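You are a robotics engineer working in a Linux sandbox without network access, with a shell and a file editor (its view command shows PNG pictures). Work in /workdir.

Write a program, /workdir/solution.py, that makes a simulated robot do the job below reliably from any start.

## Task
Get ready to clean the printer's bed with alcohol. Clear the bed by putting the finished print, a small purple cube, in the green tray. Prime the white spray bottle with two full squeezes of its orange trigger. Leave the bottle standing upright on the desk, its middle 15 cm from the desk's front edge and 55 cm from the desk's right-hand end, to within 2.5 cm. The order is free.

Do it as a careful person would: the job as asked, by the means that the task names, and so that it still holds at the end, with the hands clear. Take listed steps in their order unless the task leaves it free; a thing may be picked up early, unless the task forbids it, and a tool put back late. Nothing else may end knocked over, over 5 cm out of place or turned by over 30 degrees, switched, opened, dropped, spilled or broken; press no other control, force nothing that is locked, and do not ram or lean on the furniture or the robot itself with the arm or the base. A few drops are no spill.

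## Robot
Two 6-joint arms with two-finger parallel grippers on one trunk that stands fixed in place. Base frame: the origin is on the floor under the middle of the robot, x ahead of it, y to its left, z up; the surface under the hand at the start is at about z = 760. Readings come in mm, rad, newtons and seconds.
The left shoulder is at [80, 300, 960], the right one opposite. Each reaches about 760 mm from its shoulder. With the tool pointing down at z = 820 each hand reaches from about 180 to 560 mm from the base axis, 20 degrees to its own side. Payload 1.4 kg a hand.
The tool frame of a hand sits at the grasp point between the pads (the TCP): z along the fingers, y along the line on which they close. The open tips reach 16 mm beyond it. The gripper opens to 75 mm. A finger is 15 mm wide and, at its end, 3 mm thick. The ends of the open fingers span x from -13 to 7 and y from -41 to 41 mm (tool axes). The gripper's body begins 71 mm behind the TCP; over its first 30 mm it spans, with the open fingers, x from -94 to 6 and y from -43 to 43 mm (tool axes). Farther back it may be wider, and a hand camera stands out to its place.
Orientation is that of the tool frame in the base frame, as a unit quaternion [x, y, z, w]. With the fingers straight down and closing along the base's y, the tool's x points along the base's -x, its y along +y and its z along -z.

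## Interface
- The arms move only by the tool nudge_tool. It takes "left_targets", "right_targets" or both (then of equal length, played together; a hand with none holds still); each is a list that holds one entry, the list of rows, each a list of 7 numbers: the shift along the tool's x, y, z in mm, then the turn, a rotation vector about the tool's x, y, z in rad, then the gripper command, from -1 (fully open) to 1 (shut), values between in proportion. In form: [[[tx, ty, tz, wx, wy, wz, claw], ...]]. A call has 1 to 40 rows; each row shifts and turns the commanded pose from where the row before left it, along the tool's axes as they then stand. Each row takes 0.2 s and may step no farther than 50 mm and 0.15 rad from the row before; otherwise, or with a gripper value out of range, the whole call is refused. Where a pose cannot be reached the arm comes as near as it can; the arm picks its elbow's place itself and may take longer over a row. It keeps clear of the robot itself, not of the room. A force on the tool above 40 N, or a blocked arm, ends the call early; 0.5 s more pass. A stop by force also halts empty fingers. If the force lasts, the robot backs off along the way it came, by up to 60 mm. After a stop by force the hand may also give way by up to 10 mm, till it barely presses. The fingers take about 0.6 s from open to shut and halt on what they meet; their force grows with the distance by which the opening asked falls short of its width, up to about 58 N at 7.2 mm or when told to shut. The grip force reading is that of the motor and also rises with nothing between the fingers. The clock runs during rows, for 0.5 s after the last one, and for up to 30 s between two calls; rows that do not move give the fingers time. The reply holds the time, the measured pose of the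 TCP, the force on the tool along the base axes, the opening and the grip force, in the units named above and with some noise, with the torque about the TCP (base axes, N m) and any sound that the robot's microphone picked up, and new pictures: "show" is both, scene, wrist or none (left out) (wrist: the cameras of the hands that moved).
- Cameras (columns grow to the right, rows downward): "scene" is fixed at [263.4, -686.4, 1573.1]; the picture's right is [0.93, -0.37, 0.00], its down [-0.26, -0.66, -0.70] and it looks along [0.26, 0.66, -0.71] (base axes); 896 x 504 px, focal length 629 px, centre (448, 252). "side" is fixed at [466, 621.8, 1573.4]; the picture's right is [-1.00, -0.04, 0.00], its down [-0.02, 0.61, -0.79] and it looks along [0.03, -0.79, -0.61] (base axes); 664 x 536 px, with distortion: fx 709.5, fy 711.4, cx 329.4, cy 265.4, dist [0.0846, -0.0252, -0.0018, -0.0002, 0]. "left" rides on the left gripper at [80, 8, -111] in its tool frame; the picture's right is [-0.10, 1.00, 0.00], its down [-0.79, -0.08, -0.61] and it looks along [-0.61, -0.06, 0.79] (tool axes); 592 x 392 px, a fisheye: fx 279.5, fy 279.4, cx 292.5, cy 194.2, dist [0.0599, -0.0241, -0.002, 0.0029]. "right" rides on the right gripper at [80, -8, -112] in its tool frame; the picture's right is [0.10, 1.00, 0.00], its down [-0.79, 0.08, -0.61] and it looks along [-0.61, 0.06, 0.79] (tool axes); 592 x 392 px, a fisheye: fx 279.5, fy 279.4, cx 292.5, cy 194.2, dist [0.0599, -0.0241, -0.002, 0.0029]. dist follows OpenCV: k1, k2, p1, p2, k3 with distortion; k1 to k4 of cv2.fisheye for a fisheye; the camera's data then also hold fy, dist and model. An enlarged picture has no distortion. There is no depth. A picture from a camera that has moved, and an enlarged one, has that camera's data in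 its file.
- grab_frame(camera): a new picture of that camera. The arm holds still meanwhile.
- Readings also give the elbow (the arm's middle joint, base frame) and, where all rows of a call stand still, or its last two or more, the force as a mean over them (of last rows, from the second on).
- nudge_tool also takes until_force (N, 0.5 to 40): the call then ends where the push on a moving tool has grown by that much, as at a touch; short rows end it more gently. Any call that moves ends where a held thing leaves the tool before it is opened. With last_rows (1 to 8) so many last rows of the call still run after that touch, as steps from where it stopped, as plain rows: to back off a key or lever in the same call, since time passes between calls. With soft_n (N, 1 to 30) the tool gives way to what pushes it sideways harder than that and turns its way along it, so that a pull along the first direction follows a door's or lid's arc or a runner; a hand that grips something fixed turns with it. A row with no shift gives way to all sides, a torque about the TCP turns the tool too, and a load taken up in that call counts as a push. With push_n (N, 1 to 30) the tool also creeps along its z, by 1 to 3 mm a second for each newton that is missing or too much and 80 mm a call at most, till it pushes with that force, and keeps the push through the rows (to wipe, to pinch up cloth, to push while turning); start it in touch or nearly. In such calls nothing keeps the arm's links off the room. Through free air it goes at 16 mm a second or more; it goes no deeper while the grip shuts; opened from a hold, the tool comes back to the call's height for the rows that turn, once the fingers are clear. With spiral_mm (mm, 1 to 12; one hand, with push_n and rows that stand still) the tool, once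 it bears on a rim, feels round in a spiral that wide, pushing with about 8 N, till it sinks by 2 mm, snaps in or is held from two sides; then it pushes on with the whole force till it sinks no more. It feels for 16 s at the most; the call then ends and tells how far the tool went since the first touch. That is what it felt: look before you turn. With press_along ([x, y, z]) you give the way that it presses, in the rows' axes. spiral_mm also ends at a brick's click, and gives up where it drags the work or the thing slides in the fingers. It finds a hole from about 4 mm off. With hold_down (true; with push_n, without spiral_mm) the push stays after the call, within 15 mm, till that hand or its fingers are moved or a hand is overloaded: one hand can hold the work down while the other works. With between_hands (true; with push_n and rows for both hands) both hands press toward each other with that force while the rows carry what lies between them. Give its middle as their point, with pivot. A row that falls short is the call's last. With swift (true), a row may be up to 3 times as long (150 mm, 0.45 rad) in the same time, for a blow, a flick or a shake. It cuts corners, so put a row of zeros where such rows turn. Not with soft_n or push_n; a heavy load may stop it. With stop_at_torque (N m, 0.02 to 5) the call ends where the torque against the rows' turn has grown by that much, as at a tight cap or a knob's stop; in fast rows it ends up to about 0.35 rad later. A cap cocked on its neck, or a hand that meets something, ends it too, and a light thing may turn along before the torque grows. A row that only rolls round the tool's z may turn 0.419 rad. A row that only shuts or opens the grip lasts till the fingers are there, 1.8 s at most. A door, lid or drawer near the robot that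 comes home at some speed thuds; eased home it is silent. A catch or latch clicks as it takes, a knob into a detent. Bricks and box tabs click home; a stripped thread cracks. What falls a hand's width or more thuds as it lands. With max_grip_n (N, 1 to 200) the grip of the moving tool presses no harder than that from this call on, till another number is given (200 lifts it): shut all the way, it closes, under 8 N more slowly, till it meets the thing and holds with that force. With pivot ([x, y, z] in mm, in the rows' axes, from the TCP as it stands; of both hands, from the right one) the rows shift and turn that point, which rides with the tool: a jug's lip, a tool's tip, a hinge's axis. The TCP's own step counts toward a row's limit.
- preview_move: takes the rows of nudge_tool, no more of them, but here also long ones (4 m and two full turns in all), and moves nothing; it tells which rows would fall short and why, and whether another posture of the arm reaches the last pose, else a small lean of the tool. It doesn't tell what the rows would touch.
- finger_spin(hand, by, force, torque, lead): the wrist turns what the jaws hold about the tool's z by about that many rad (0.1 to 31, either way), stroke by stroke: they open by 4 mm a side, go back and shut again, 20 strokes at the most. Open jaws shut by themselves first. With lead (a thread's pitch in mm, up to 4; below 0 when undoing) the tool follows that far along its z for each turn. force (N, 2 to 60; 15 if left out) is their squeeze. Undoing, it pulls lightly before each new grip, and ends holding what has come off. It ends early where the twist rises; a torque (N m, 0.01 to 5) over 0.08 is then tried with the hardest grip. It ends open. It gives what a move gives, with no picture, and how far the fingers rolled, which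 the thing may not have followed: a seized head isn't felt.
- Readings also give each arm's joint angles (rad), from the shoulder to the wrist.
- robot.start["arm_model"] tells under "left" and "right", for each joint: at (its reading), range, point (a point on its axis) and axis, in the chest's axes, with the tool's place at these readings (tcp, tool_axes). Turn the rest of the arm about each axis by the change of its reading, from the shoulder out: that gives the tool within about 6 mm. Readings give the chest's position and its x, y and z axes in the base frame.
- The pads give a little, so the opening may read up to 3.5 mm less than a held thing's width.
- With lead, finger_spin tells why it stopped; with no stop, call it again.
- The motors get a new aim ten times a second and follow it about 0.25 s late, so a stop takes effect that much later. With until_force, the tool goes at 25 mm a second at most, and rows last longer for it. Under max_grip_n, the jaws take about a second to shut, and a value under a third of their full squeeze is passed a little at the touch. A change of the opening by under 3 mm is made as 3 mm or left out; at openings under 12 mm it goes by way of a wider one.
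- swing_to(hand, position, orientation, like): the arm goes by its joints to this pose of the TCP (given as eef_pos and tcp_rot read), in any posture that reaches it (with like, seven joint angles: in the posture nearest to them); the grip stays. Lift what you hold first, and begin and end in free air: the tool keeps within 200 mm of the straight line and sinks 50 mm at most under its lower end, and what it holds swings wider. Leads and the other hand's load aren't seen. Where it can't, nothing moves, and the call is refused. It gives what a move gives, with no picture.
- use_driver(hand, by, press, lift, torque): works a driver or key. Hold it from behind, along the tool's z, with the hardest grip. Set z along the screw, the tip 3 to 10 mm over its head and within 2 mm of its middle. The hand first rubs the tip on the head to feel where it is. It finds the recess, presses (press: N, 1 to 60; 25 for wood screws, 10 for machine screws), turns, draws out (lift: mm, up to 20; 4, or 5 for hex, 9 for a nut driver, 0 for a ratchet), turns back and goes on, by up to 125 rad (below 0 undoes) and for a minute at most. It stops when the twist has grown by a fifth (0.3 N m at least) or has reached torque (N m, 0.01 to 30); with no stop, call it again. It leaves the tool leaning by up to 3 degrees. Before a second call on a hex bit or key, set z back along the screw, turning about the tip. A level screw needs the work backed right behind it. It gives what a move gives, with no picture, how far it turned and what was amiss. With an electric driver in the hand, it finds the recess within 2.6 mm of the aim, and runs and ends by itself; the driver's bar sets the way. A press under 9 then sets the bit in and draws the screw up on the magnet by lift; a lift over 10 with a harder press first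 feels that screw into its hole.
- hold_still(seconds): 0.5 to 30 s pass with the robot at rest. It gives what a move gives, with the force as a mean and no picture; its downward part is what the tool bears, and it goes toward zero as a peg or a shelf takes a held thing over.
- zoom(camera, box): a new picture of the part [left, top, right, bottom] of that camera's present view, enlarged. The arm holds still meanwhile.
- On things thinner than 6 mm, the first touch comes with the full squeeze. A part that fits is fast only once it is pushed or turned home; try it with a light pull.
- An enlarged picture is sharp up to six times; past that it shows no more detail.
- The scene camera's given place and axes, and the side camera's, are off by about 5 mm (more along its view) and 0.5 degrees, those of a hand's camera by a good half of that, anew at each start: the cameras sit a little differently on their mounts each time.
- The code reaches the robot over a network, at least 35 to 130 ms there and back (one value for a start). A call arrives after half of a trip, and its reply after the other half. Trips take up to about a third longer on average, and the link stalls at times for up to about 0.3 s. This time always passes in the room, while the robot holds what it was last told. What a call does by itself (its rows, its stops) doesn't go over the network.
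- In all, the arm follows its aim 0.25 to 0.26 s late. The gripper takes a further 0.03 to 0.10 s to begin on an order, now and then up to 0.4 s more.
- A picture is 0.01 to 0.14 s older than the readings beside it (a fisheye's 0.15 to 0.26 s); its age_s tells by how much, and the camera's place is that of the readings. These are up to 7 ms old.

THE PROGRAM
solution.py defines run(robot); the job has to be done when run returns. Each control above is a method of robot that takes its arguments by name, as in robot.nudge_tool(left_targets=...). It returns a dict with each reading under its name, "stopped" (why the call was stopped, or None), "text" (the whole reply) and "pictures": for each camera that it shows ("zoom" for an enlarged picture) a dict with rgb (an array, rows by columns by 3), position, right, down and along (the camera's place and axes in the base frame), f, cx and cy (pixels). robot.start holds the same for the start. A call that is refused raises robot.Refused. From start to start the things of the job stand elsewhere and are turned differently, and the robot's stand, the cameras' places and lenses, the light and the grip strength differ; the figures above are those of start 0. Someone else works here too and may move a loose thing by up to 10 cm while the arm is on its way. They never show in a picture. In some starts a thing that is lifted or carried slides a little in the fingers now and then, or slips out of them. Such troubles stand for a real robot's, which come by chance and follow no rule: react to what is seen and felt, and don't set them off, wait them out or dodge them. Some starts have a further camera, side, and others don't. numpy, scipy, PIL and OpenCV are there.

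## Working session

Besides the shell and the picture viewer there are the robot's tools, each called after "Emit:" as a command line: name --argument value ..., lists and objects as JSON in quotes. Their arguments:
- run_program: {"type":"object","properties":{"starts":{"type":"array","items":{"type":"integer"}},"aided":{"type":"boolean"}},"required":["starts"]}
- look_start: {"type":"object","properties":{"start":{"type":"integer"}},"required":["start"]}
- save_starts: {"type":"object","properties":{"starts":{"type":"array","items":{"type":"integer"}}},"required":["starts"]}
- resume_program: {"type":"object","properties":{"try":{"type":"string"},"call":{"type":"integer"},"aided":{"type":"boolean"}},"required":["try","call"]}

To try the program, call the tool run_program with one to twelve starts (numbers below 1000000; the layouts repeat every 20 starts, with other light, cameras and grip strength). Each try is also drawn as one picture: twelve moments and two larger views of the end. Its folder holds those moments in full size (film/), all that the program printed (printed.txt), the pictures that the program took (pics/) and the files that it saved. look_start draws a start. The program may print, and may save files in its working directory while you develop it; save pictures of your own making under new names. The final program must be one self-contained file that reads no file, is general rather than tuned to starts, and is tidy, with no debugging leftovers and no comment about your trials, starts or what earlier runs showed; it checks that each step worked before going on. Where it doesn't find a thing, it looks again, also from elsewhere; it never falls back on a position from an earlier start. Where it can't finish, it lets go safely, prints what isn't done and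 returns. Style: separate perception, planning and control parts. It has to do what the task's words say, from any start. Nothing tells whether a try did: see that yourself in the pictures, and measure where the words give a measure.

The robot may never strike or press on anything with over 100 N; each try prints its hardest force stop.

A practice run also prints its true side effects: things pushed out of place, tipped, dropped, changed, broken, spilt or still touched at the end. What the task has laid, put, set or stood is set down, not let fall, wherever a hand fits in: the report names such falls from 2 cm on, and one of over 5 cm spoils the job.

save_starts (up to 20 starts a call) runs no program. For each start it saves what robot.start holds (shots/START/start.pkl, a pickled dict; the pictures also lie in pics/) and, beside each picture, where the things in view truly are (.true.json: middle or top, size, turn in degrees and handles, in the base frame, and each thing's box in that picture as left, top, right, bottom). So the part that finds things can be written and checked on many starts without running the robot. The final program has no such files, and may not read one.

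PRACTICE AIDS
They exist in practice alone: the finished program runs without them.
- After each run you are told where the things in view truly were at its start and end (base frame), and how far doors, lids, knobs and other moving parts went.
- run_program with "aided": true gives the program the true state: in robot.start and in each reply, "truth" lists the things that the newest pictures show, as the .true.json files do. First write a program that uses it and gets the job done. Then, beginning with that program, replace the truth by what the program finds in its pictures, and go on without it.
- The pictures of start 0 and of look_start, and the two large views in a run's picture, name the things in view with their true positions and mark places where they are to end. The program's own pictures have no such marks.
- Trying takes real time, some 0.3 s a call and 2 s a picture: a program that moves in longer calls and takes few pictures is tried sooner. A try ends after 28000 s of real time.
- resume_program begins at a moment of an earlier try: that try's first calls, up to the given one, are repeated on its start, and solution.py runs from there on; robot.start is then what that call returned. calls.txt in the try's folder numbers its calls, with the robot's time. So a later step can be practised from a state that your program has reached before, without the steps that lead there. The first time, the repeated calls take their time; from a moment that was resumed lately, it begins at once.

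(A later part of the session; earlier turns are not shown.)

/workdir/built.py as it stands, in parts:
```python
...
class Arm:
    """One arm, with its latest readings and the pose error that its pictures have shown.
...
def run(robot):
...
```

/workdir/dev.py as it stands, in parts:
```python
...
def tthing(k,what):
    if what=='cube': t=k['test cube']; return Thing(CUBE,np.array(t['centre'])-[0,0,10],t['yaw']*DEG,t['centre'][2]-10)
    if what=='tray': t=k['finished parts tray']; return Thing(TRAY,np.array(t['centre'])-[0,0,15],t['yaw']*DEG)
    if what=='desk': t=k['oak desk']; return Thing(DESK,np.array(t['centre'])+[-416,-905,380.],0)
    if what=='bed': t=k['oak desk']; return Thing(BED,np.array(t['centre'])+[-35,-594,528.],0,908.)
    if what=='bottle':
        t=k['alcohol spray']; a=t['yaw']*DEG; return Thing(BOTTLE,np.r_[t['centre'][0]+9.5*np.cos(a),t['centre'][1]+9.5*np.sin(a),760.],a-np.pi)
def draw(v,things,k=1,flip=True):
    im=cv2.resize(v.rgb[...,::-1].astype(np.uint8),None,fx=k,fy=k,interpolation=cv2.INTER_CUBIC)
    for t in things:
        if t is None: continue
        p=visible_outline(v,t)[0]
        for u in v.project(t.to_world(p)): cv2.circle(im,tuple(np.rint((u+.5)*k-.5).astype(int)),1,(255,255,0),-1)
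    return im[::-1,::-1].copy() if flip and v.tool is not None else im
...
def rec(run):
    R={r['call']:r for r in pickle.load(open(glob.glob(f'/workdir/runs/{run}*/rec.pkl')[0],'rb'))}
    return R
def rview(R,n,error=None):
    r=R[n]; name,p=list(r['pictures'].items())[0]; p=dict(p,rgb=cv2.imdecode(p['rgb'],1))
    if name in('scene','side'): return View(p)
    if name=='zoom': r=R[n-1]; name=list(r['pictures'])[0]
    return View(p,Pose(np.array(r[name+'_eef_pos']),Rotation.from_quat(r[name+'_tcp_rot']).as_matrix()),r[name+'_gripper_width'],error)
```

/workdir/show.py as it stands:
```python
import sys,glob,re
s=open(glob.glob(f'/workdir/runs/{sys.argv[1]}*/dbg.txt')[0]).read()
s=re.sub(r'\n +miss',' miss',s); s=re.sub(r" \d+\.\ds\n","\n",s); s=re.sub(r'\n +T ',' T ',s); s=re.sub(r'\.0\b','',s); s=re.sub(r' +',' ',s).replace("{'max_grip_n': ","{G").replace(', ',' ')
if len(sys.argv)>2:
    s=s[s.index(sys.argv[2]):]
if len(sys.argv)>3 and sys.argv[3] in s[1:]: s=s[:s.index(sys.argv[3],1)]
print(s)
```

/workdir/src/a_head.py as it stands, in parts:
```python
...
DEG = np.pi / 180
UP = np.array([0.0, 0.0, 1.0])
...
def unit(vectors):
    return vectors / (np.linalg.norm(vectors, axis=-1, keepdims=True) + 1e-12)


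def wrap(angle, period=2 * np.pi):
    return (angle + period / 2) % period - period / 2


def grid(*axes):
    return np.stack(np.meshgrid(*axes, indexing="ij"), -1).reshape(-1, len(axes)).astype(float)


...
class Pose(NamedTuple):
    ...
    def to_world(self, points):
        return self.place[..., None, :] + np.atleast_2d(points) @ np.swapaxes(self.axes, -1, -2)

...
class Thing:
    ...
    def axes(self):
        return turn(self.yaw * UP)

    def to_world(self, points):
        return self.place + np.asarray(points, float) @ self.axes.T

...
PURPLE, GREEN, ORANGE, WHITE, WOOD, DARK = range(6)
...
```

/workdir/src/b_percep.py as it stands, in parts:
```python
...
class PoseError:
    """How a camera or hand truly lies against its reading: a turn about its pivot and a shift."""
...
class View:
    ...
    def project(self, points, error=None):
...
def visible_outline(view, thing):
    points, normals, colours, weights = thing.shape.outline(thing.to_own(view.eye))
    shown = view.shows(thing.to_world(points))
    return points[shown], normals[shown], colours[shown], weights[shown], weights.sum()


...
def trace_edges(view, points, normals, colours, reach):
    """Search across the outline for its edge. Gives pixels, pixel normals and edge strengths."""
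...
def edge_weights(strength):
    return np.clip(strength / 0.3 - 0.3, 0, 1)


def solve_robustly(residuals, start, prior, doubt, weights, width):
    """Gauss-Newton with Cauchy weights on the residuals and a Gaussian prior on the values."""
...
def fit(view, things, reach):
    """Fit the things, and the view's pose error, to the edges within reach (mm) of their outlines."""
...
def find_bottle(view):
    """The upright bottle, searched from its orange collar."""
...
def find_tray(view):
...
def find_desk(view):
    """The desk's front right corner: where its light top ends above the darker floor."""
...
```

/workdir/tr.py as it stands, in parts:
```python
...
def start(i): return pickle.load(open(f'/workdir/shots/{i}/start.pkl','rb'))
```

Emit:
run_program --starts '[4,1,3]' --aided true

```text
start 4: the program ran to its end; ended at 148 s after 93 calls; force stops 0; side effects: none; picture: runs/012_start4/film.png
truly, at the start (base frame, mm): test cube middle [725.0, -143.0, 918.0], turned -166.0 degrees; finished parts tray middle [542.0, -238.0, 775.0], turned 153.0 degrees; alcohol spray trigger middle [570.0, 175.0, 940.0], turned to -0.0 degrees (shut 0.0, open 20.0); alcohol spray middle [570.0, 206.0, 872.0], turned 90.0 degrees; oak desk middle [846.0, 395.0, 380.0], turned -90.0 degrees; printed gear middle [470.0, -255.0, 767.0], turned -167.0 degrees; printed gear middle [542.0, -301.0, 767.0], turned 173.0 degrees; test cube middle [572.0, -249.0, 774.0], turned 170.0 degrees; printed gear middle [584.0, -317.0, 767.0], turned 153.0 degrees; printed bracket middle [556.0, -192.0, 782.0], turned 165.0 degrees; test cube middle [601.0, -271.0, 774.0], turned 153.0 degrees; printed bracket middle [617.0, -218.0, 782.0], turned 153.0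 degrees; front right levelling wheel middle [730.0, -285.0, 875.0], turned to -0.0 degrees (shut -1080.0, open 1080.0); printed bracket middle [745.0, 290.0, 778.0], turned -66.0 degrees; front left levelling wheel middle [730.0, -113.0, 875.0], turned to -0.0 degrees (shut -1080.0, open 1080.0); test cube middle [760.0, 408.0, 770.0], turned -39.0 degrees
truly, at the end (base frame, mm): test cube middle [499.0, -192.0, 774.0], turned 157.0 degrees; finished parts tray middle [542.0, -238.0, 775.0], turned 153.0 degrees; alcohol spray trigger middle [562.0, -5.0, 940.0], turned to -0.0 degrees (shut 0.0, open 20.0); alcohol spray middle [565.0, 25.0, 872.0], turned 84.0 degrees; oak desk middle [846.0, 395.0, 380.0], turned -90.0 degrees; printed gear middle [470.0, -254.0, 767.0], turned -167.0 degrees; printed bracket middle [556.0, -192.0, 782.0], turned 165.0 degrees; test cube middle [572.0, -249.0, 774.0], turned 170.0 degrees; printed gear middle [542.0, -301.0, 767.0], turned 173.0 degrees; test cube middle [601.0, -271.0, 774.0], turned 153.0 degrees; printed gear middle [584.0, -317.0, 767.0], turned 153.0 degrees; printed bracket middle [617.0, -218.0, 782.0], turned 153.0 degrees; front left levelling wheel middle [730.0, -113.0, 875.0], turned to -0.0 degrees (shut -1080.0, open 1080.0); front right levelling wheel middle [730.0, -285.0, 875.0], turned to -0.0 degrees (shut -1080.0, open 1080.0); build sheet middle [812.0, -199.0, 907.0], turned -90.0 degrees; print bed middle [815.0, -199.0, 896.0], slid to 110.0 (shut -50.0, open 110.0)
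truly, parts that move: alcohol spray trigger turns from 0 (shut) to 20 (open) degrees: -0 at the start, -0 to 20 on the way, -0 at the end; front right levelling wheel turns from -1080 (shut) to 1080 (open) degrees: -0 at the start, -0 to -0 on the way, -0 at the end; front left levelling wheel turns from -1080 (shut) to 1080 (open) degrees: -0 at the start, -0 to -0 on the way, -0 at the end; print bed slides from -50 (shut) to 110 (open) mm: 110 at the start, 110 to 110 on the way, 110 at the end; printer start button slides from 0 (shut) to 2 (open) mm: -0 at the start, -0 to -0 on the way, -0 at the end; menu knob turns from 0 (shut) to 280 (open) degrees: 0 at the start, 0 to 0 on the way, 0 at the end; left hot end fan turns from 0 (shut) to 360 (open) degrees: 0 at the start, 0 to 0 on the way, 0 at the end; rear left levelling wheel turns from -1080 (shut) to 1080 (open) degrees: -0 at the start, -0 to -0 on the way, -0 at the end
True
True
True
True
True

start 1: the program ran to its end; ended at 223 s after 141 calls; force stops 0; side effects: none; picture: runs/012_start1/film.png
truly, at the start (base frame, mm): test cube middle [691.0, -209.0, 918.0], turned -84.0 degrees; finished parts tray middle [616.0, -211.0, 775.0], turned -53.0 degrees; alcohol spray trigger middle [669.0, 2.0, 940.0], turned to -0.0 degrees (shut 0.0, open 20.0); alcohol spray middle [669.0, 33.0, 872.0], turned 90.0 degrees; oak desk middle [796.0, 345.0, 380.0], turned -90.0 degrees; printed bracket middle [540.0, -196.0, 782.0], turned -53.0 degrees; printed bracket middle [583.0, -246.0, 782.0], turned -41.0 degrees; test cube middle [594.0, -188.0, 774.0], turned -36.0 degrees; test cube middle [577.0, -155.0, 774.0], turned -53.0 degrees; front right levelling wheel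 middle [680.0, -335.0, 875.0], turned to -0.0 degrees (shut -1080.0, open 1080.0); printed gear middle [613.0, -121.0, 767.0], turned -53.0 degrees; printed gear middle [644.0, -155.0, 767.0], turned -33.0 degrees; front left levelling wheel middle [680.0, -163.0, 875.0], turned to -0.0 degrees (shut -1080.0, open 1080.0); printed gear middle [688.0, -228.0, 767.0], turned -13.0 degrees; printed bracket middle [695.0, 240.0, 778.0], turned -66.0 degrees; test cube middle [710.0, 358.0, 770.0], turned -39.0 degrees
truly, at the end (base frame, mm): test cube middle [603.0, -297.0, 774.0], turned -65.0 degrees; finished parts tray middle [616.0, -212.0, 775.0], turned -53.0 degrees; alcohol spray trigger middle [519.0, -42.0, 940.0], turned to -0.0 degrees (shut 0.0, open 20.0); alcohol spray middle [516.0, -12.0, 872.0], turned 97.0 degrees; oak desk middle [796.0, 345.0, 380.0], turned -90.0 degrees; front right levelling wheel middle [680.0, -335.0, 875.0], turned to 0.0 degrees (shut -1080.0, open 1080.0); printed bracket middle [583.0, -247.0, 782.0], turned -41.0 degrees; test cube middle [593.0, -189.0, 774.0], turned -36.0 degrees; printed bracket middle [540.0, -197.0, 782.0], turned -53.0 degrees; printed gear middle [688.0, -229.0, 767.0], turned -13.0 degrees; front left levelling wheel middle [680.0, -163.0, 875.0], turned to 0.0 degrees (shut -1080.0, open 1080.0); test cube middle [577.0, -156.0, 774.0], turned -53.0 degrees; build sheet middle [762.0, -249.0, 907.0], turned -90.0 degrees; print bed middle [765.0, -249.0, 896.0], slid to 110.0 (shut -50.0, open 110.0); printed gear middle [644.0, -156.0, 767.0], turned -33.0 degrees; printed gear middle [613.0, -122.0, 767.0], turned -53.0 degrees
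truly, parts that move: alcohol spray trigger turns from 0 (shut) to 20 (open) degrees: -0 at the start, -0 to 20 on the way, -0 at the end; front right levelling wheel turns from -1080 (shut) to 1080 (open) degrees: -0 at the start, -0 to -0 on the way, 0 at the end; front left levelling wheel turns from -1080 (shut) to 1080 (open) degrees: -0 at the start, -0 to -0 on the way, 0 at the end; print bed slides from -50 (shut) to 110 (open) mm: 110 at the start, 110 to 110 on the way, 110 at the end; printer start button slides from 0 (shut) to 2 (open) mm: -0 at the start, -0 to -0 on the way, -0 at the end; menu knob turns from 0 (shut) to 280 (open) degrees: 0 at the start, 0 to 0 on the way, 0 at the end; rear left levelling wheel turns from -1080 (shut) to 1080 (open) degrees: -0 at the start, -0 to -0 on the way, 0 at the end; left hot end fan turns from 0 (shut) to 360 (open) degrees: 0 at the start, 0 to 0 on the way, 0 at the end
Setback: the cube is no longer where it was.
True
True
True
True
Setback: the cube is no longer where it was.
True

start 3: the program ran to its end; ended at 198 s after 124 calls; force stops 0; side effects: none; picture: runs/012_start3/film.png
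truly, at the start (base frame, mm): test cube middle [702.0, -68.0, 918.0], turned -91.0 degrees; finished parts tray middle [529.0, -220.0, 775.0], turned 31.0 degrees; alcohol spray trigger middle [436.0, 181.0, 940.0], turned to -0.0 degrees (shut 0.0, open 20.0); alcohol spray middle [436.0, 212.0, 872.0], turned 90.0 degrees; oak desk middle [796.0, 445.0, 380.0], turned -90.0 degrees; test cube middle [469.0, -252.0, 774.0], turned 31.0 degrees; printed bracket middle [506.0, -294.0, 782.0], turned 31.0 degrees; printed gear middle [440.0, -213.0, 767.0], turned 31.0 degrees; test cube middle [504.0, -240.0, 774.0], turned 48.0 degrees; printed gear middle [476.0, -186.0, 767.0], turned 51.0 degrees; printed bracket middle [560.0, -256.0, 782.0], turned 43.0 degrees; printed gear middle [554.0, -150.0, 767.0], turned 71.0 degrees; front right levelling wheel middle [680.0, -235.0, 875.0], turned to -0.0 degrees (shut -1080.0, open 1080.0); front left levelling wheel middle [680.0, -63.0, 875.0], turned to -0.0 degrees (shut -1080.0, open 1080.0); build sheet middle [761.0, -149.0, 907.0], turned -90.0 degrees; print bed middle [765.0, -149.0, 896.0], slid to 110.0 (shut -50.0, open 110.0)
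truly, at the end (base frame, mm): test cube middle [585.0, -208.0, 774.0], turned -124.0 degrees; finished parts tray middle [529.0, -220.0, 775.0], turned 31.0 degrees; alcohol spray trigger middle [513.0, 41.0, 940.0], turned to -0.0 degrees (shut 0.0, open 20.0); alcohol spray middle [516.0, 72.0, 872.0], turned 85.0 degrees; oak desk middle [796.0, 445.0, 380.0], turned -90.0 degrees; printed gear middle [440.0, -213.0, 767.0], turned 31.0 degrees; printed gear middle [476.0, -186.0, 767.0], turned 51.0 degrees; test cube middle [469.0, -252.0, 774.0], turned 31.0 degrees; test cube middle [504.0, -240.0, 774.0], turned 48.0 degrees; printed bracket middle [506.0, -294.0, 782.0], turned 31.0 degrees; printed gear middle [554.0, -150.0, 767.0], turned 71.0 degrees; printed bracket middle [560.0, -256.0, 782.0], turned 43.0 degrees; front left levelling wheel middle [680.0, -63.0, 875.0], turned to 0.0 degrees (shut -1080.0, open 1080.0); front right levelling wheel middle [680.0, -235.0, 875.0], turned to 0.0 degrees (shut -1080.0, open 1080.0); build sheet middle [762.0, -149.0, 907.0], turned -90.0 degrees; print bed middle [765.0, -149.0, 896.0], slid to 110.0 (shut -50.0, open 110.0)
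truly, parts that move: alcohol spray trigger turns from 0 (shut) to 20 (open) degrees: -0 at the start, -0 to 20 on the way, -0 at the end; front right levelling wheel turns from -1080 (shut) to 1080 (open) degrees: -0 at the start, -0 to -0 on the way, 0 at the end; front left levelling wheel turns from -1080 (shut) to 1080 (open) degrees: -0 at the start, -0 to -0 on the way, 0 at the end; print bed slides from -50 (shut) to 110 (open) mm: 110 at the start, 110 to 110 on the way, 110 at the end; printer start button slides from 0 (shut) to 2 (open) mm: -0 at the start, -0 to -0 on the way, -0 at the end; menu knob turns from 0 (shut) to 280 (open) degrees: 0 at the start, 0 to 0 on the way, 0 at the end; left hot end fan turns from 0 (shut) to 360 (open) degrees: 0 at the start, 0 to 0 on the way, 0 at the end; left print head slides from 0 (shut) to 290 (open) mm: -0 at the start, -0 to -0 on the way, -0 at the end
True
True
True
True
True
```

```bash
cd /workdir && for s in 4 1 3; do echo "--- $s"; python show.py 012_start$s | grep -A1 "\] fit.*desk" | cut -c1-230 | grep -v "^--"; done; python show.py 012_start4 "== carry_bottle" "== place_b" | cut -c1-200
```

```text
--- 4
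 [3] fit tray(549 -228 760) y156 m0.99 err(7 10 -0) y3 | desk(432 -509 760) y2 m0.86 err(2 1 0) y2 | bottle(560 234 760) y273 m0.83 err(-10 18 0) y3 E(-0.2 1.6 -0.4)3
 GOAL miss seen (8.6 182.6) true (-10 171)
 [5] fit tray(547 -234 760) y156 m0.96 err(5 4 -0) y3 | desk(446 -518 760) y3 m0.53 err(16 -8 0) y3 | bottle(557 225 760) y273 m0.84 err(-13 10 0) y3 E(-0.5 2.1 -0.3)5
 GOAL miss seen (5.2 180.4) true (-10 171)
 [30] fit tray(548 -235 760) y155 m0.98 err(6 3 -0) y2 | desk(433 -515 760) y2 m0.83 err(3 -5 0) y2 | bottle(562 224 760) y272 m0.85 err(-8 8 0) y2 E(-0.3 1.7 -0.9)3
 GOAL miss seen (2.5 180.3) true (-10 171)
 [67] fit tray(549 -229 760) y156 m0.98 err(7 9 -0) y3 | desk(438 -511 760) y3 m0.83 err(8 -1 0) y3 | bottle(561 51 760) y271 m0.83 err(-6 14 0) y3 E(-0.2 1.6 0.1)3
 GOAL miss seen (1.2 -0.1) true (-12.8 -8)
 [91] fit tray(549 -230 760) y156 m0.98 err(7 8 -0) y3 | desk(437 -511 760) y3 m0.83 err(7 -1 0) y3 | bottle(561 48 760) y268 m0.84 err(-5 14 0) y4 E(-0.2 1.6 -0)3
 GOAL miss seen (0.3 -2.2) true (-14.5 -10)
--- 1
 [3] fit tray(622 -216 760) y125 m0.99 err(6 -5 -0) y-2 | desk(358 -556 760) y-2 m0.92 err(-22 4 0) y-2 E(-2.2 1.1 0.6)2
== get_ready
 [5] fit tray(625 -220 760) y125 m1.00 err(9 -9 0) y-2 | desk(358 -562 760) y-2 m0.91 err(-22 -2 -0) y-2 E(-2.2 1.4 0.5)3
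== clear_bed
 [39] fit tray(625 -219 760) y125 m1.00 err(9 -7 -0) y-2 | desk(361 -562 760) y-2 m0.90 err(-19 -2 0) y-2 E(-2.1 1.4 0.8)3
== carry_bottle
 [77] fit tray(624 -217 760) y126 m1.00 err(8 -5 -0) y-1 | desk(360 -555 760) y-2 m0.90 err(-20 5 -0) y-2 | bottle(537 -14 760) y275 m0.91 err(15 -1 0) y5 E(-1.8 1.1 0.9)-1
 GOAL miss seen (9.5 -7.7) true (-8 -7)
 [103] fit tray(623 -215 760) y126 m0.99 err(7 -3 -0) y-1 | desk(362 -554 760) y-1 m0.91 err(-18 6 -0) y-1 | bottle(537 -30 760) y277 m0.89 err(12 -0 0) y1 E(-1.8 1.1 1.4)-1
 GOAL miss seen (12.1 -25.6) true (-4.5 -24)
 [133] fit tray(624 -213 760) y126 m1.00 err(8 -1 -0) y-1 | desk(364 -553 760) y-1 m0.91 err(-16 7 -0) y-1 | bottle(527 1 760) y278 m0.85 err(12 4 0) y1 E(-1.7 1 1.7)-1
 GOAL miss seen (2 2.9) true (-14.6 3)
--- 3
 [3] fit tray(534 -213 760) y33 m1.00 err(5 7 -0) y2 | desk(381 -461 760) y2 m0.81 err(1 -1 0) y2 | bottle(425 230 760) y272 m0.85 err(-11 8 0) y2 E(-0.6 1.4 1.3)1
 GOAL miss seen (-82.1 134.2) true (-94 127)
 [5] fit tray(536 -212 760) y33 m1.00 err(7 8 -0) y2 | desk(395 -464 760) y3 m0.51 err(15 -4 0) y3 | bottle(424 230 760) y272 m0.79 err(-12 9 0) y2 E(-1.1 1.5 1.7)2
 GOAL miss seen (-81.3 136.6) true (-94 127)
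 [30] fit tray(534 -215 760) y32 m1.00 err(5 5 -0) y1 | desk(390 -464 760) y3 m0.54 err(10 -4 0) y3 | bottle(428 228 760) y272 m0.78 err(-8 7 0) y2 E(-1 1.5 0.9)1
 GOAL miss seen (-82.2 135.9) true (-94 127)
 [64] fit tray(533 -215 760) y32 m1.00 err(4 5 -0) y1 | desk(389 -463 760) y2 m0.54 err(9 -3 0) y2 | bottle(528 105 760) y272 m0.82 err(-2 11 0) y2 E(-0.9 1.8 1)3
 GOAL miss seen (13.4 7.1) true (0 -1)
 [94] fit tray(535 -214 760) y33 m0.99 err(6 6 -0) y2 | desk(392 -463 760) y3 m0.53 err(12 -3 0) y3 | bottle(514 97 760) y272 m0.83 err(-3 11 0) y2 E(-1 1.5 1.1)1
 GOAL miss seen (-1.1 -0.4) true (-13 -8)
 [122] fit tray(535 -213 760) y33 m1.00 err(6 7 -0) y2 | desk(393 -463 760) y3 m0.51 err(13 -3 0) y3 | bottle(513 93 760) y267 m0.83 err(-3 11 0) y2 E(-0.9 1.5 1.4)2
 GOAL miss seen (-1.7 -6.3) true (-13.6 -13)
== carry_bottle
 31 58.8 l n2 d(0 0 0) -> (327.5 270.6 1059.5) y-0 p50 F(2 2 2) w49 g0.1 {G200} 
== inspect_bottle
 [31] plan_path (400 249 1006) c126 m91
 32 60.9 l n6 d(73 -30 -57) -> (399.7 248.8 1003.5) y-9 p46 F(3 -1 3) w49 g0 miss (0.1 0.2 -2.5) sag (-3 0 -4 -7 1 -0) 
 [33] find_bottle bottle(575 212 760) y270 m0.82 err(5 -3 0) y-0 E(2.3 2.8 -0.6)-11
 [33] plan_neck_grasp (0 0 160) y-0 p4
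 [33] plan_path (486 213 905) c47 m10
 34 65.4 l n10 d(114 -30 -36) -> (486.2 212.4 917.5) y-0 p0 F(-2 2 -1) w49 g0.1 miss (0.6 -0.6 2) sag (-2 -8 -5 17 4 2) 
 [35] track bottle(560 209 760) y269 m0.82 err(-10 -6 0) y-1 E(4.3 3 -0.4)-17
 36 67.6 l n3 d(21 -2 1) -> (507.6 209.1 920.7) y-0 p1 F(-5 1 2) w49 g0 miss (0.1 -0.6 -0.6) sag (1 -5 -2 4 0 -2) 
 [37] again bottle(560 212 760) y269 m0.80 err(-10 -3 -0) y-1 E(4.2 2.8 -0.4)-16
 38 69.7 l n3 d(26 3 0) -> (533.3 211.8 923.4) y0 p1 F(-5 2 2) w49 g0.1 miss (-0.7 -0.5 2.2) sag (4 8 -1 -11 -6 -1) 
 [39] again bottle(560 212 760) y269 m0.83 err(-10 -3 -0) y-1 E(4 3 -0.4)-16
 40 72 l n4 d(22 0 -3) -> (556.8 211.2 919.9) y-0 p1 F(-4 0 1) w49 g0 miss (1.3 -1 -1) sag (4 -0 4 -5 -5 3) 
 41 73.8 l n3 d(0 0 0) -> (557.2 213 917.6) y-0 p1 F(-3 0 1) w32.3 g35.2 {G40} T bottle [570 205 872] 90 tilt 0
 42 74.8 l n2 d(7 -0 44) -> (556.8 214 922.1) y-0 p2 F(3 -2 -10) w31.6 g31 T bottle [569 206 873] 90 tilt 1 miss (-0.4 1 -5.5) sag (1 -13 3 1 -2 -5) L2.5
 43 75.8 l n2 d(2 2 7) -> (556.8 215 922.8) y-0 p2 F(4 -1 -8) w30.9 g32.6 miss (-0.4 2 -4.8) sag (2 -7 3 -11 -3 -4) L3.2
 44 76.8 l n2 d(2 -4 10) -> (556.5 213.2 923.5) y-0 p2 F(4 -1 -10) w30.9 g32.6 T bottle [568 206 873] 90 tilt 1 miss (-0.7 0.2 -4.1) sag (4 -4 4 -14 -6 -2) L3.9
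 45 77.8 l n2 d(2 -1 7) -> (556.5 212.9 923.8) y-0 p2 F(3 -0 -9) w30.9 g32.5 miss (-0.7 -0.1 -3.8) sag (3 -4 3 -12 -4 2) L4.6
 46 78.7 l n2 d(2 -0 7) -> (557.5 213.1 928.1) y-0 p1 F(1 0 -7) w30.9 g33.1 T bottle [570 205 878] 90 tilt 2 miss (0.3 0.1 0.5) sag (3 -4 4 4 -3 0) L5.3
 47 79.7 l n2 d(1 -0 9) -> (556.9 213.6 940.3) y-0 p1 F(5 -1 -10) w30.9 g32 T bottle [570 205 890] 90 tilt 2 miss (-0.3 0.6 0.7) sag (0 -6 -0 18 0 3) L5.3
 48 80.7 l n2 d(-1 -21 -13) -> (556.8 192.2 939.6) y-1 p1 F(-4 2 -4) w30.9 g32.2 T bottle [569 185 890] 90 tilt 1 miss (-0.8 -0.8 0) sag (-1 1 -2 9 10 3) L5.3
 49 82.2 l n2 d(0 -20 -2) -> (556.6 173.7 936.6) y0 p1 F(-3 2 -4) w29.6 g32.9 T bottle [568 168 886] 90 tilt 5 miss (-1.3 0.8 -3) sag (-0 -2 -7 7 5 4) L5.3
 50 83.2 l n2 d(1 -21 2) -> (557.8 150.9 942.3) y-0 p1 F(-4 2 -3) w29.6 g32.8 T bottle [570 145 891] 90 tilt 5 miss (-0.5 -2 2.7) sag (4 3 -7 9 4 4) L5.3
 51 84.2 l n2 d(0 -18 -5) -> (560 134.3 939.4) y-0 p1 F(-4 3 -6) w29.6 g33.4 T bottle [572 129 888] 90 tilt 5 miss (1.4 1.4 -0.2) sag (-0 -1 -4 11 5 6) L5.3
 52 85.2 l n2 d(-2 -22 -2) -> (557.5 113.1 939.2) y-0 p1 F(-6 4 -2) w29.6 g33.7 T bottle [570 108 888] 90 tilt 5 miss (-1.5 0.3 -0.4) sag (-1 2 -12 17 10 7) L5.3
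 53 86.2 l n2 d(1 -21 -2) -> (558.8 92.1 940.3) y-0 p1 F(-5 3 -3) w29.6 g33.3 T bottle [572 87 889] 90 tilt 4 miss (-0.5 -0.7 0.7) sag (2 5 -12 14 6 8) L5.3
 54 87.1 l n2 d(-0 -20 -3) -> (559.9 71.8 939.6) y-0 p1 F(-2 3 -4) w29.6 g33.4 T bottle [573 67 888] 90 tilt 4 miss (0.2 -1 0) sag (3 1 -10 19 6 7) L5.3
 55 88.1 l n2 d(-1 -19 -2) -> (561 53.2 941.4) y-0 p1 F(-3 4 -5) w29.6 g33.5 T bottle [574 49 890] 90 tilt 4 miss (1 0.5 1.8) sag (-0 6 -8 13 12 7) L5.3
 56 89.1 l n2 d(-2 -20 -4) -> (559.5 32.7 938.8) y0 p1 F(-4 4 -3) w29.6 g33.5 T bottle [573 29 887] 90 tilt 4 miss (-0.9 0 -0.8) sag (3 6 -8 9 5 5) L5.3
 57 90.1 l n2 d(-2 4 -16) -> (561.2 32.5 925.7) y-0 p1 F(-4 4 -2) w29.6 g33.3 T bottle [574 27 874] 90 tilt 4 miss (0.8 -0.2 0.1) sag (2 3 -5 10 6 4) L5.3
 58 91.1 l n2 d(-4 2 -16) -> (562.1 33 923.8) y-1 p1 F(-2 1 -0) w29.6 g33.3 T bottle [575 27 873] 90 tilt 4 miss (0.9 0.5 6.2) sag (-0 13 2 -4 4 2) L4.2
 59 92.1 l n2 d(-4 1 -11) -> (561.2 32.1 923) y-0 p0 F(-2 2 2) w29.6 g32.8 miss (0 -0.4 5.4) sag (3 7 2 10 -1 5) L3.2
 60 93.1 l n2 d(1 -1 -7) -> (560.9 31.6 922.6) y-1 p0 F(-4 3 2) w29.6 g32.9 miss (-0.3 -0.9 5) sag (3 7 -2 10 3 3) L2.1
 61 94 l n2 d(-2 2 -10) -> (561.5 32.4 922.4) y-0 p0 F(-6 3 3) w29.6 g33.3 miss (0.3 -0.1 4.8) sag (3 6 2 5 -3 6) L1.1
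 62 95 l n2 d(-2 2 -10) -> (561.1 31.7 921.7) y-1 p0 F(-2 1 3) w29.6 g32.7 miss (-0.1 -0.8 4.1) sag (3 5 -1 9 3 3) 
 63 96.4 l n4 d(0 0 0) -> (560.8 32.5 918) y-0 p1 F(-0 1 2) w48.6 g0 {G200} T bottle [567 27 872] 88 tilt 0
 64 98.2 l n6 d(-59 2 10) -> (502.2 36 915.7) y-0 p2 F(0 -0 -2) w48.6 g0.1 miss (-0.6 2.7 -2.3) sag (-1 6 -6 -12 -1 8) 
```

```bash
cd /workdir && cat >> dev.py <<'E'
def ktruth(r):
    k=r['known']; K={'oak desk':k.get('desk'),'alcohol spray':k.get('bottle'),'finished parts tray':k.get('tray'),'test cube':k.get('cube')}
    return {w:tthing(K,w) for w,n in(('desk','oak desk'),('bottle','alcohol spray'),('tray','finished parts tray'),('cube','test cube')) if K[n]}
E
cat > t20.py <<'E'
from dev import *
ims=[]
for run,n in(('012_start4',91),('012_start1',133),('012_start3',122)):
    R=rec(run); v=rview(R,n); T=ktruth(R[n])
    f=fit(v,[find_tray(v),find_desk(v),find_bottle(v)],12.)
    v.rgb=255*(v.rgb/255)**0.7
    ims.append(draw(v,f,3))
cv2.imwrite('pics/a.png',np.vstack([ims[0][300:],ims[1][700:],ims[2][700:]]))
E
python t20.py
```

```text
(no output)
```

View /workdir/pics/a.png

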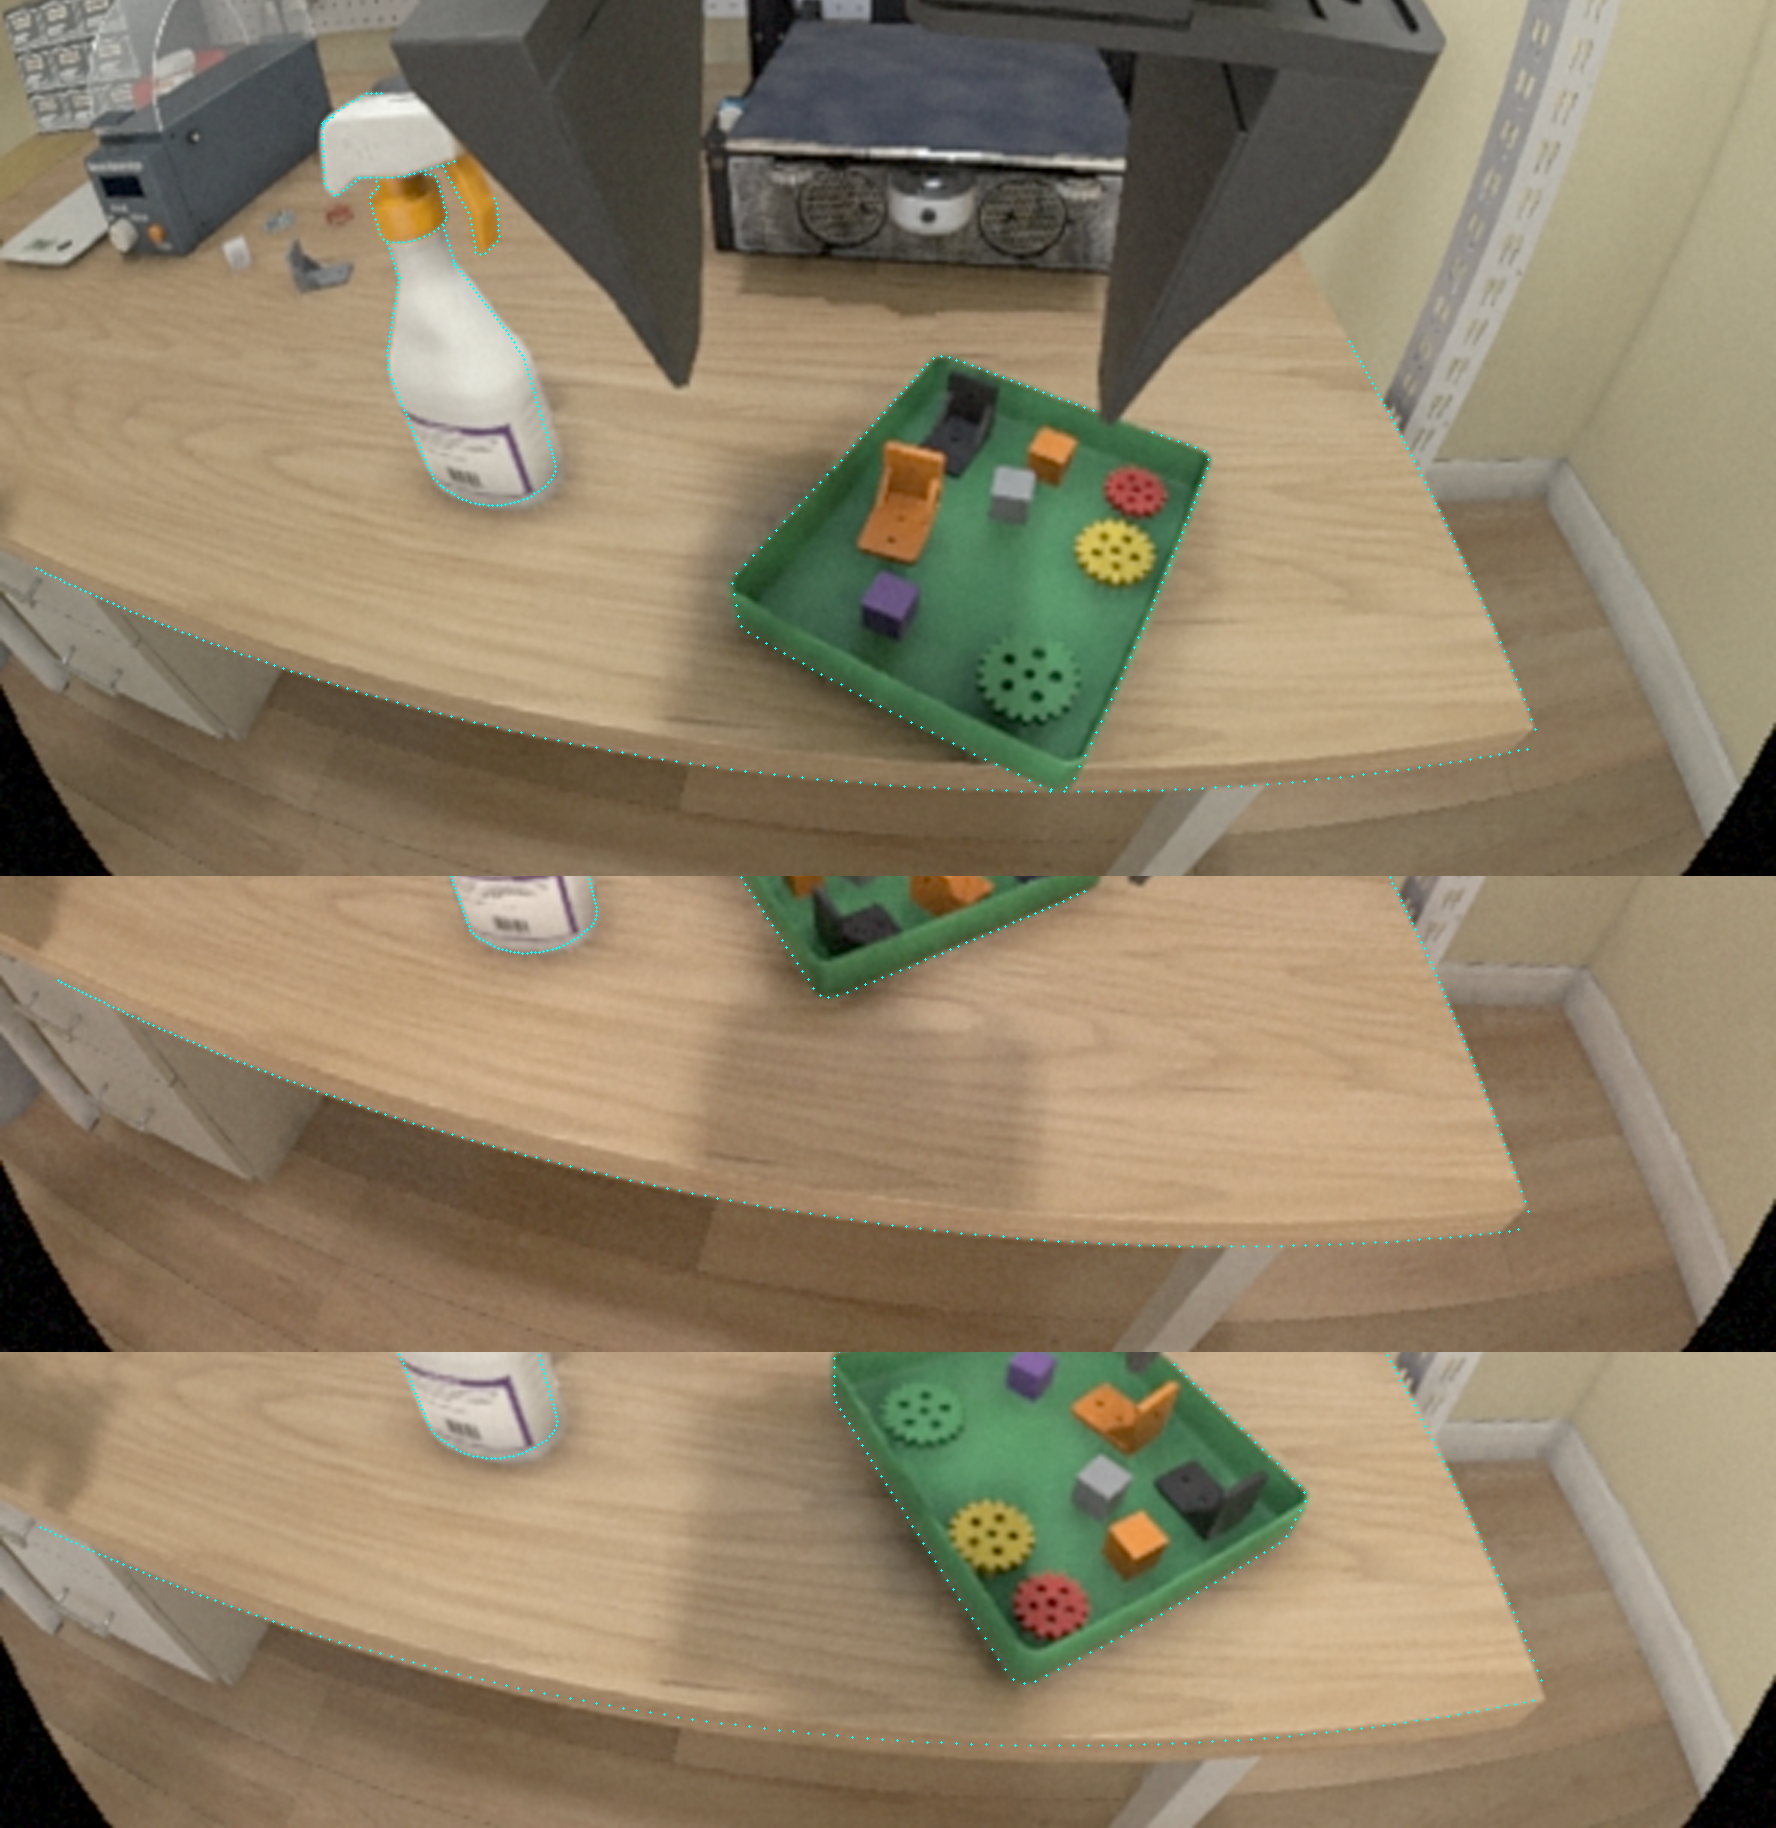

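```bash
cd /workdir && cat > t21.py <<'E'
from dev import *
from scipy.optimize import least_squares
# joint calibration of model sizes from overview pictures with true places
data=[]
for run,ns in(('012_start4',(3,30,67,91)),('012_start1',(5,77,103,133)),('012_start3',(3,64,94,122))):
    R=rec(run); import tr
    S=tr.start(int(run.split('start')[1]))
    class Rb: start=S
    m=Arm(Rb,'right').mount
    for n in ns:
        v=rview(R,n); v.origin=v.origin+v.tool.axes@m; T=ktruth(R[n]); data.append((v,T))
def solve(v,T,th=30):
    things=[T['tray'],T['bottle']]
    f=fit(v,[find_tray(v)],10.)
    x=np.r_[v.error.twist,v.error.shift+T['tray'].place-f[0].place]
    yw=wrap(T['tray'].yaw-f[0].yaw,np.pi); x[2]+=yw; c=f[0].place-v.pivot; x[3:]-=np.cross(yw*UP,c)
    for reach in(8,5,3,3):
        v.error=PoseError(x[:3],x[3:]); P=[];N=[];C=[];L=[]
        for nm in('tray','bottle'):
            t=T[nm]; p,n,c,w,_=visible_outline(v,t); P.append(t.to_world(p)); N.append(n@t.axes.T); C.append(c)
            L+= [('rim' if z>29 else 'foot' if z<1 else 'side') if nm=='tray' else ('orange' if k==ORANGE else 'head' if z>180 else 'body' if z>3 else 'base') for z,k in zip(p[:,2],c)]
        e=T['desk'].to_world(grid(np.arange(10,330,6),[0],[0])); P.append(e); n=unit(np.cross(e-v.eye,[1,0,0])); N.append(n*-np.sign(n[:,1:2])); C.append(np.full(len(e),WOOD)); L+=['end']*len(e)
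        if reach<4:
            for nm,z in(('top',0),('bottom',-th)):
                e=T['desk'].to_world(grid([0],np.arange(20,700,8),[z])); P.append(e); n=unit(np.cross(e-v.eye,[0,1,0])); N.append(n*-np.sign(n[:,:1])); C.append(np.full(len(e),WOOD)); L+=[nm]*len(e)
        P,N,C,L=np.vstack(P),np.vstack(N),np.concatenate(C),np.array(L)
        fo,ac,st=trace_edges(v,P,N,C,reach); w=edge_weights(st)*np.where(np.isin(L,['foot','bottom','base']),0.02,1)
        res=lambda x:((v.project(P,PoseError(x[:3],x[3:]))-fo)*ac).sum(1)
        x=solve_robustly(res,x,x,np.r_[[.1]*3,[30]*3],w,0.6)
    r=-res(x); v.error=PoseError(x[:3],x[3:])
    return x,{l:(np.median(r[(L==l)&(st>.1)]),np.median(st[L==l])) for l in sorted(set(L)) if ((L==l)&(st>.1)).any()}
for v,T in data:
    x,d=solve(v,T); print((x[:3]/DEG).round(1),x[3:].round(0),' '.join(f'{k}{a:+.1f}/{b:.1f}' for k,(a,b) in d.items()))
E
python t21.py
```

```text
[-0.1  1.6 -2.7] [-0. -1.  0.] base-0.6/0.8 body+0.5/1.3 bottom-1.1/1.5 end+0.0/1.3 foot-1.3/1.3 head-0.2/2.1 orange-0.1/1.7 rim-0.2/1.3 side-1.4/1.2 top-0.0/1.2
[ 0.1  1.5 -2.4] [-2. -1. -1.] base-0.6/0.9 body+0.4/1.3 bottom-0.8/1.3 end+0.1/1.8 foot-1.4/1.2 head-0.2/1.9 orange-0.1/1.7 rim-0.5/1.2 side+0.0/1.2 top+0.0/1.2
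[ 0.   1.6 -2.7] [-1. -2. -0.] base-0.5/0.8 body+0.6/0.9 bottom-1.0/1.4 end-0.0/1.8 foot-1.3/1.2 head-0.1/1.9 orange-0.2/1.7 rim-0.2/1.3 side-1.2/1.2 top-0.0/1.1
[-0.   1.6 -2.6] [-1. -2. -0.] base-0.7/0.9 body+0.7/0.9 bottom-1.0/1.3 end-0.0/1.8 foot-1.3/1.2 head-0.1/1.8 orange-0.3/1.6 rim-0.2/1.3 side-1.4/1.2 top-0.0/1.1
[-2.4  1.6  2.8] [-1.  0.  2.] base-1.4/0.7 body-0.4/1.0 bottom-0.9/2.2 end+0.0/1.6 foot-1.7/1.2 rim+0.1/1.3 top+0.1/0.8
[-2.6  1.5  2.4] [-1.  2.  0.] base-0.9/0.9 body+0.2/1.0 bottom-1.0/2.1 end+0.0/1.7 foot-1.6/1.2 head+0.2/1.7 orange-0.4/1.8 rim-0.2/1.3 side-0.9/1.2 top+0.1/0.8
[-2.6  1.6  2.5] [-1.  2.  0.] base-0.8/0.7 body+0.0/1.0 bottom-1.0/2.2 end+0.0/1.6 foot-1.5/1.2 head+0.6/1.4 orange-0.1/1.7 rim-0.1/1.3 side-0.9/1.3 top+0.1/0.8
[-2.4  1.4  2.6] [-1.  0. -0.] base-0.5/0.9 body+0.1/1.0 bottom-1.0/2.2 end-0.0/1.7 foot-1.4/1.2 head+0.0/1.9 orange-0.3/1.7 rim-0.0/1.3 side-0.5/1.3 top+0.1/0.8
[-0.3  1.4 -0.4] [-1. -3. -2.] base+0.5/1.2 body+0.3/1.1 bottom-1.0/1.1 end+0.0/1.5 foot-1.3/1.2 head-0.2/1.9 orange-0.1/1.6 rim-0.2/1.3 side-0.2/1.3 top-0.1/1.0
[-0.6  1.3 -0.4] [-0. -4. -2.] base-0.4/1.0 body+0.2/1.0 bottom-0.8/1.1 end-0.0/1.7 foot-1.3/1.2 head-0.1/1.8 orange-0.3/1.5 rim-0.1/1.3 side-0.3/1.3 top+0.1/1.0
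[-0.7  1.3 -0.4] [-0. -3. -2.] base-0.4/0.9 body+0.3/1.0 bottom-1.0/1.2 end-0.0/1.7 foot-1.4/1.2 head-0.1/2.1 orange-0.2/1.6 rim-0.1/1.3 side-0.3/1.3 top+0.1/1.0
[-0.7  1.3 -0.4] [-1. -3. -2.] base-0.3/1.0 body+0.6/1.0 bottom-0.9/1.2 end+0.0/1.7 foot-1.4/1.2 head-0.2/2.0 orange-0.1/1.6 rim-0.1/1.3 side-0.3/1.3 top+0.0/1.0
```

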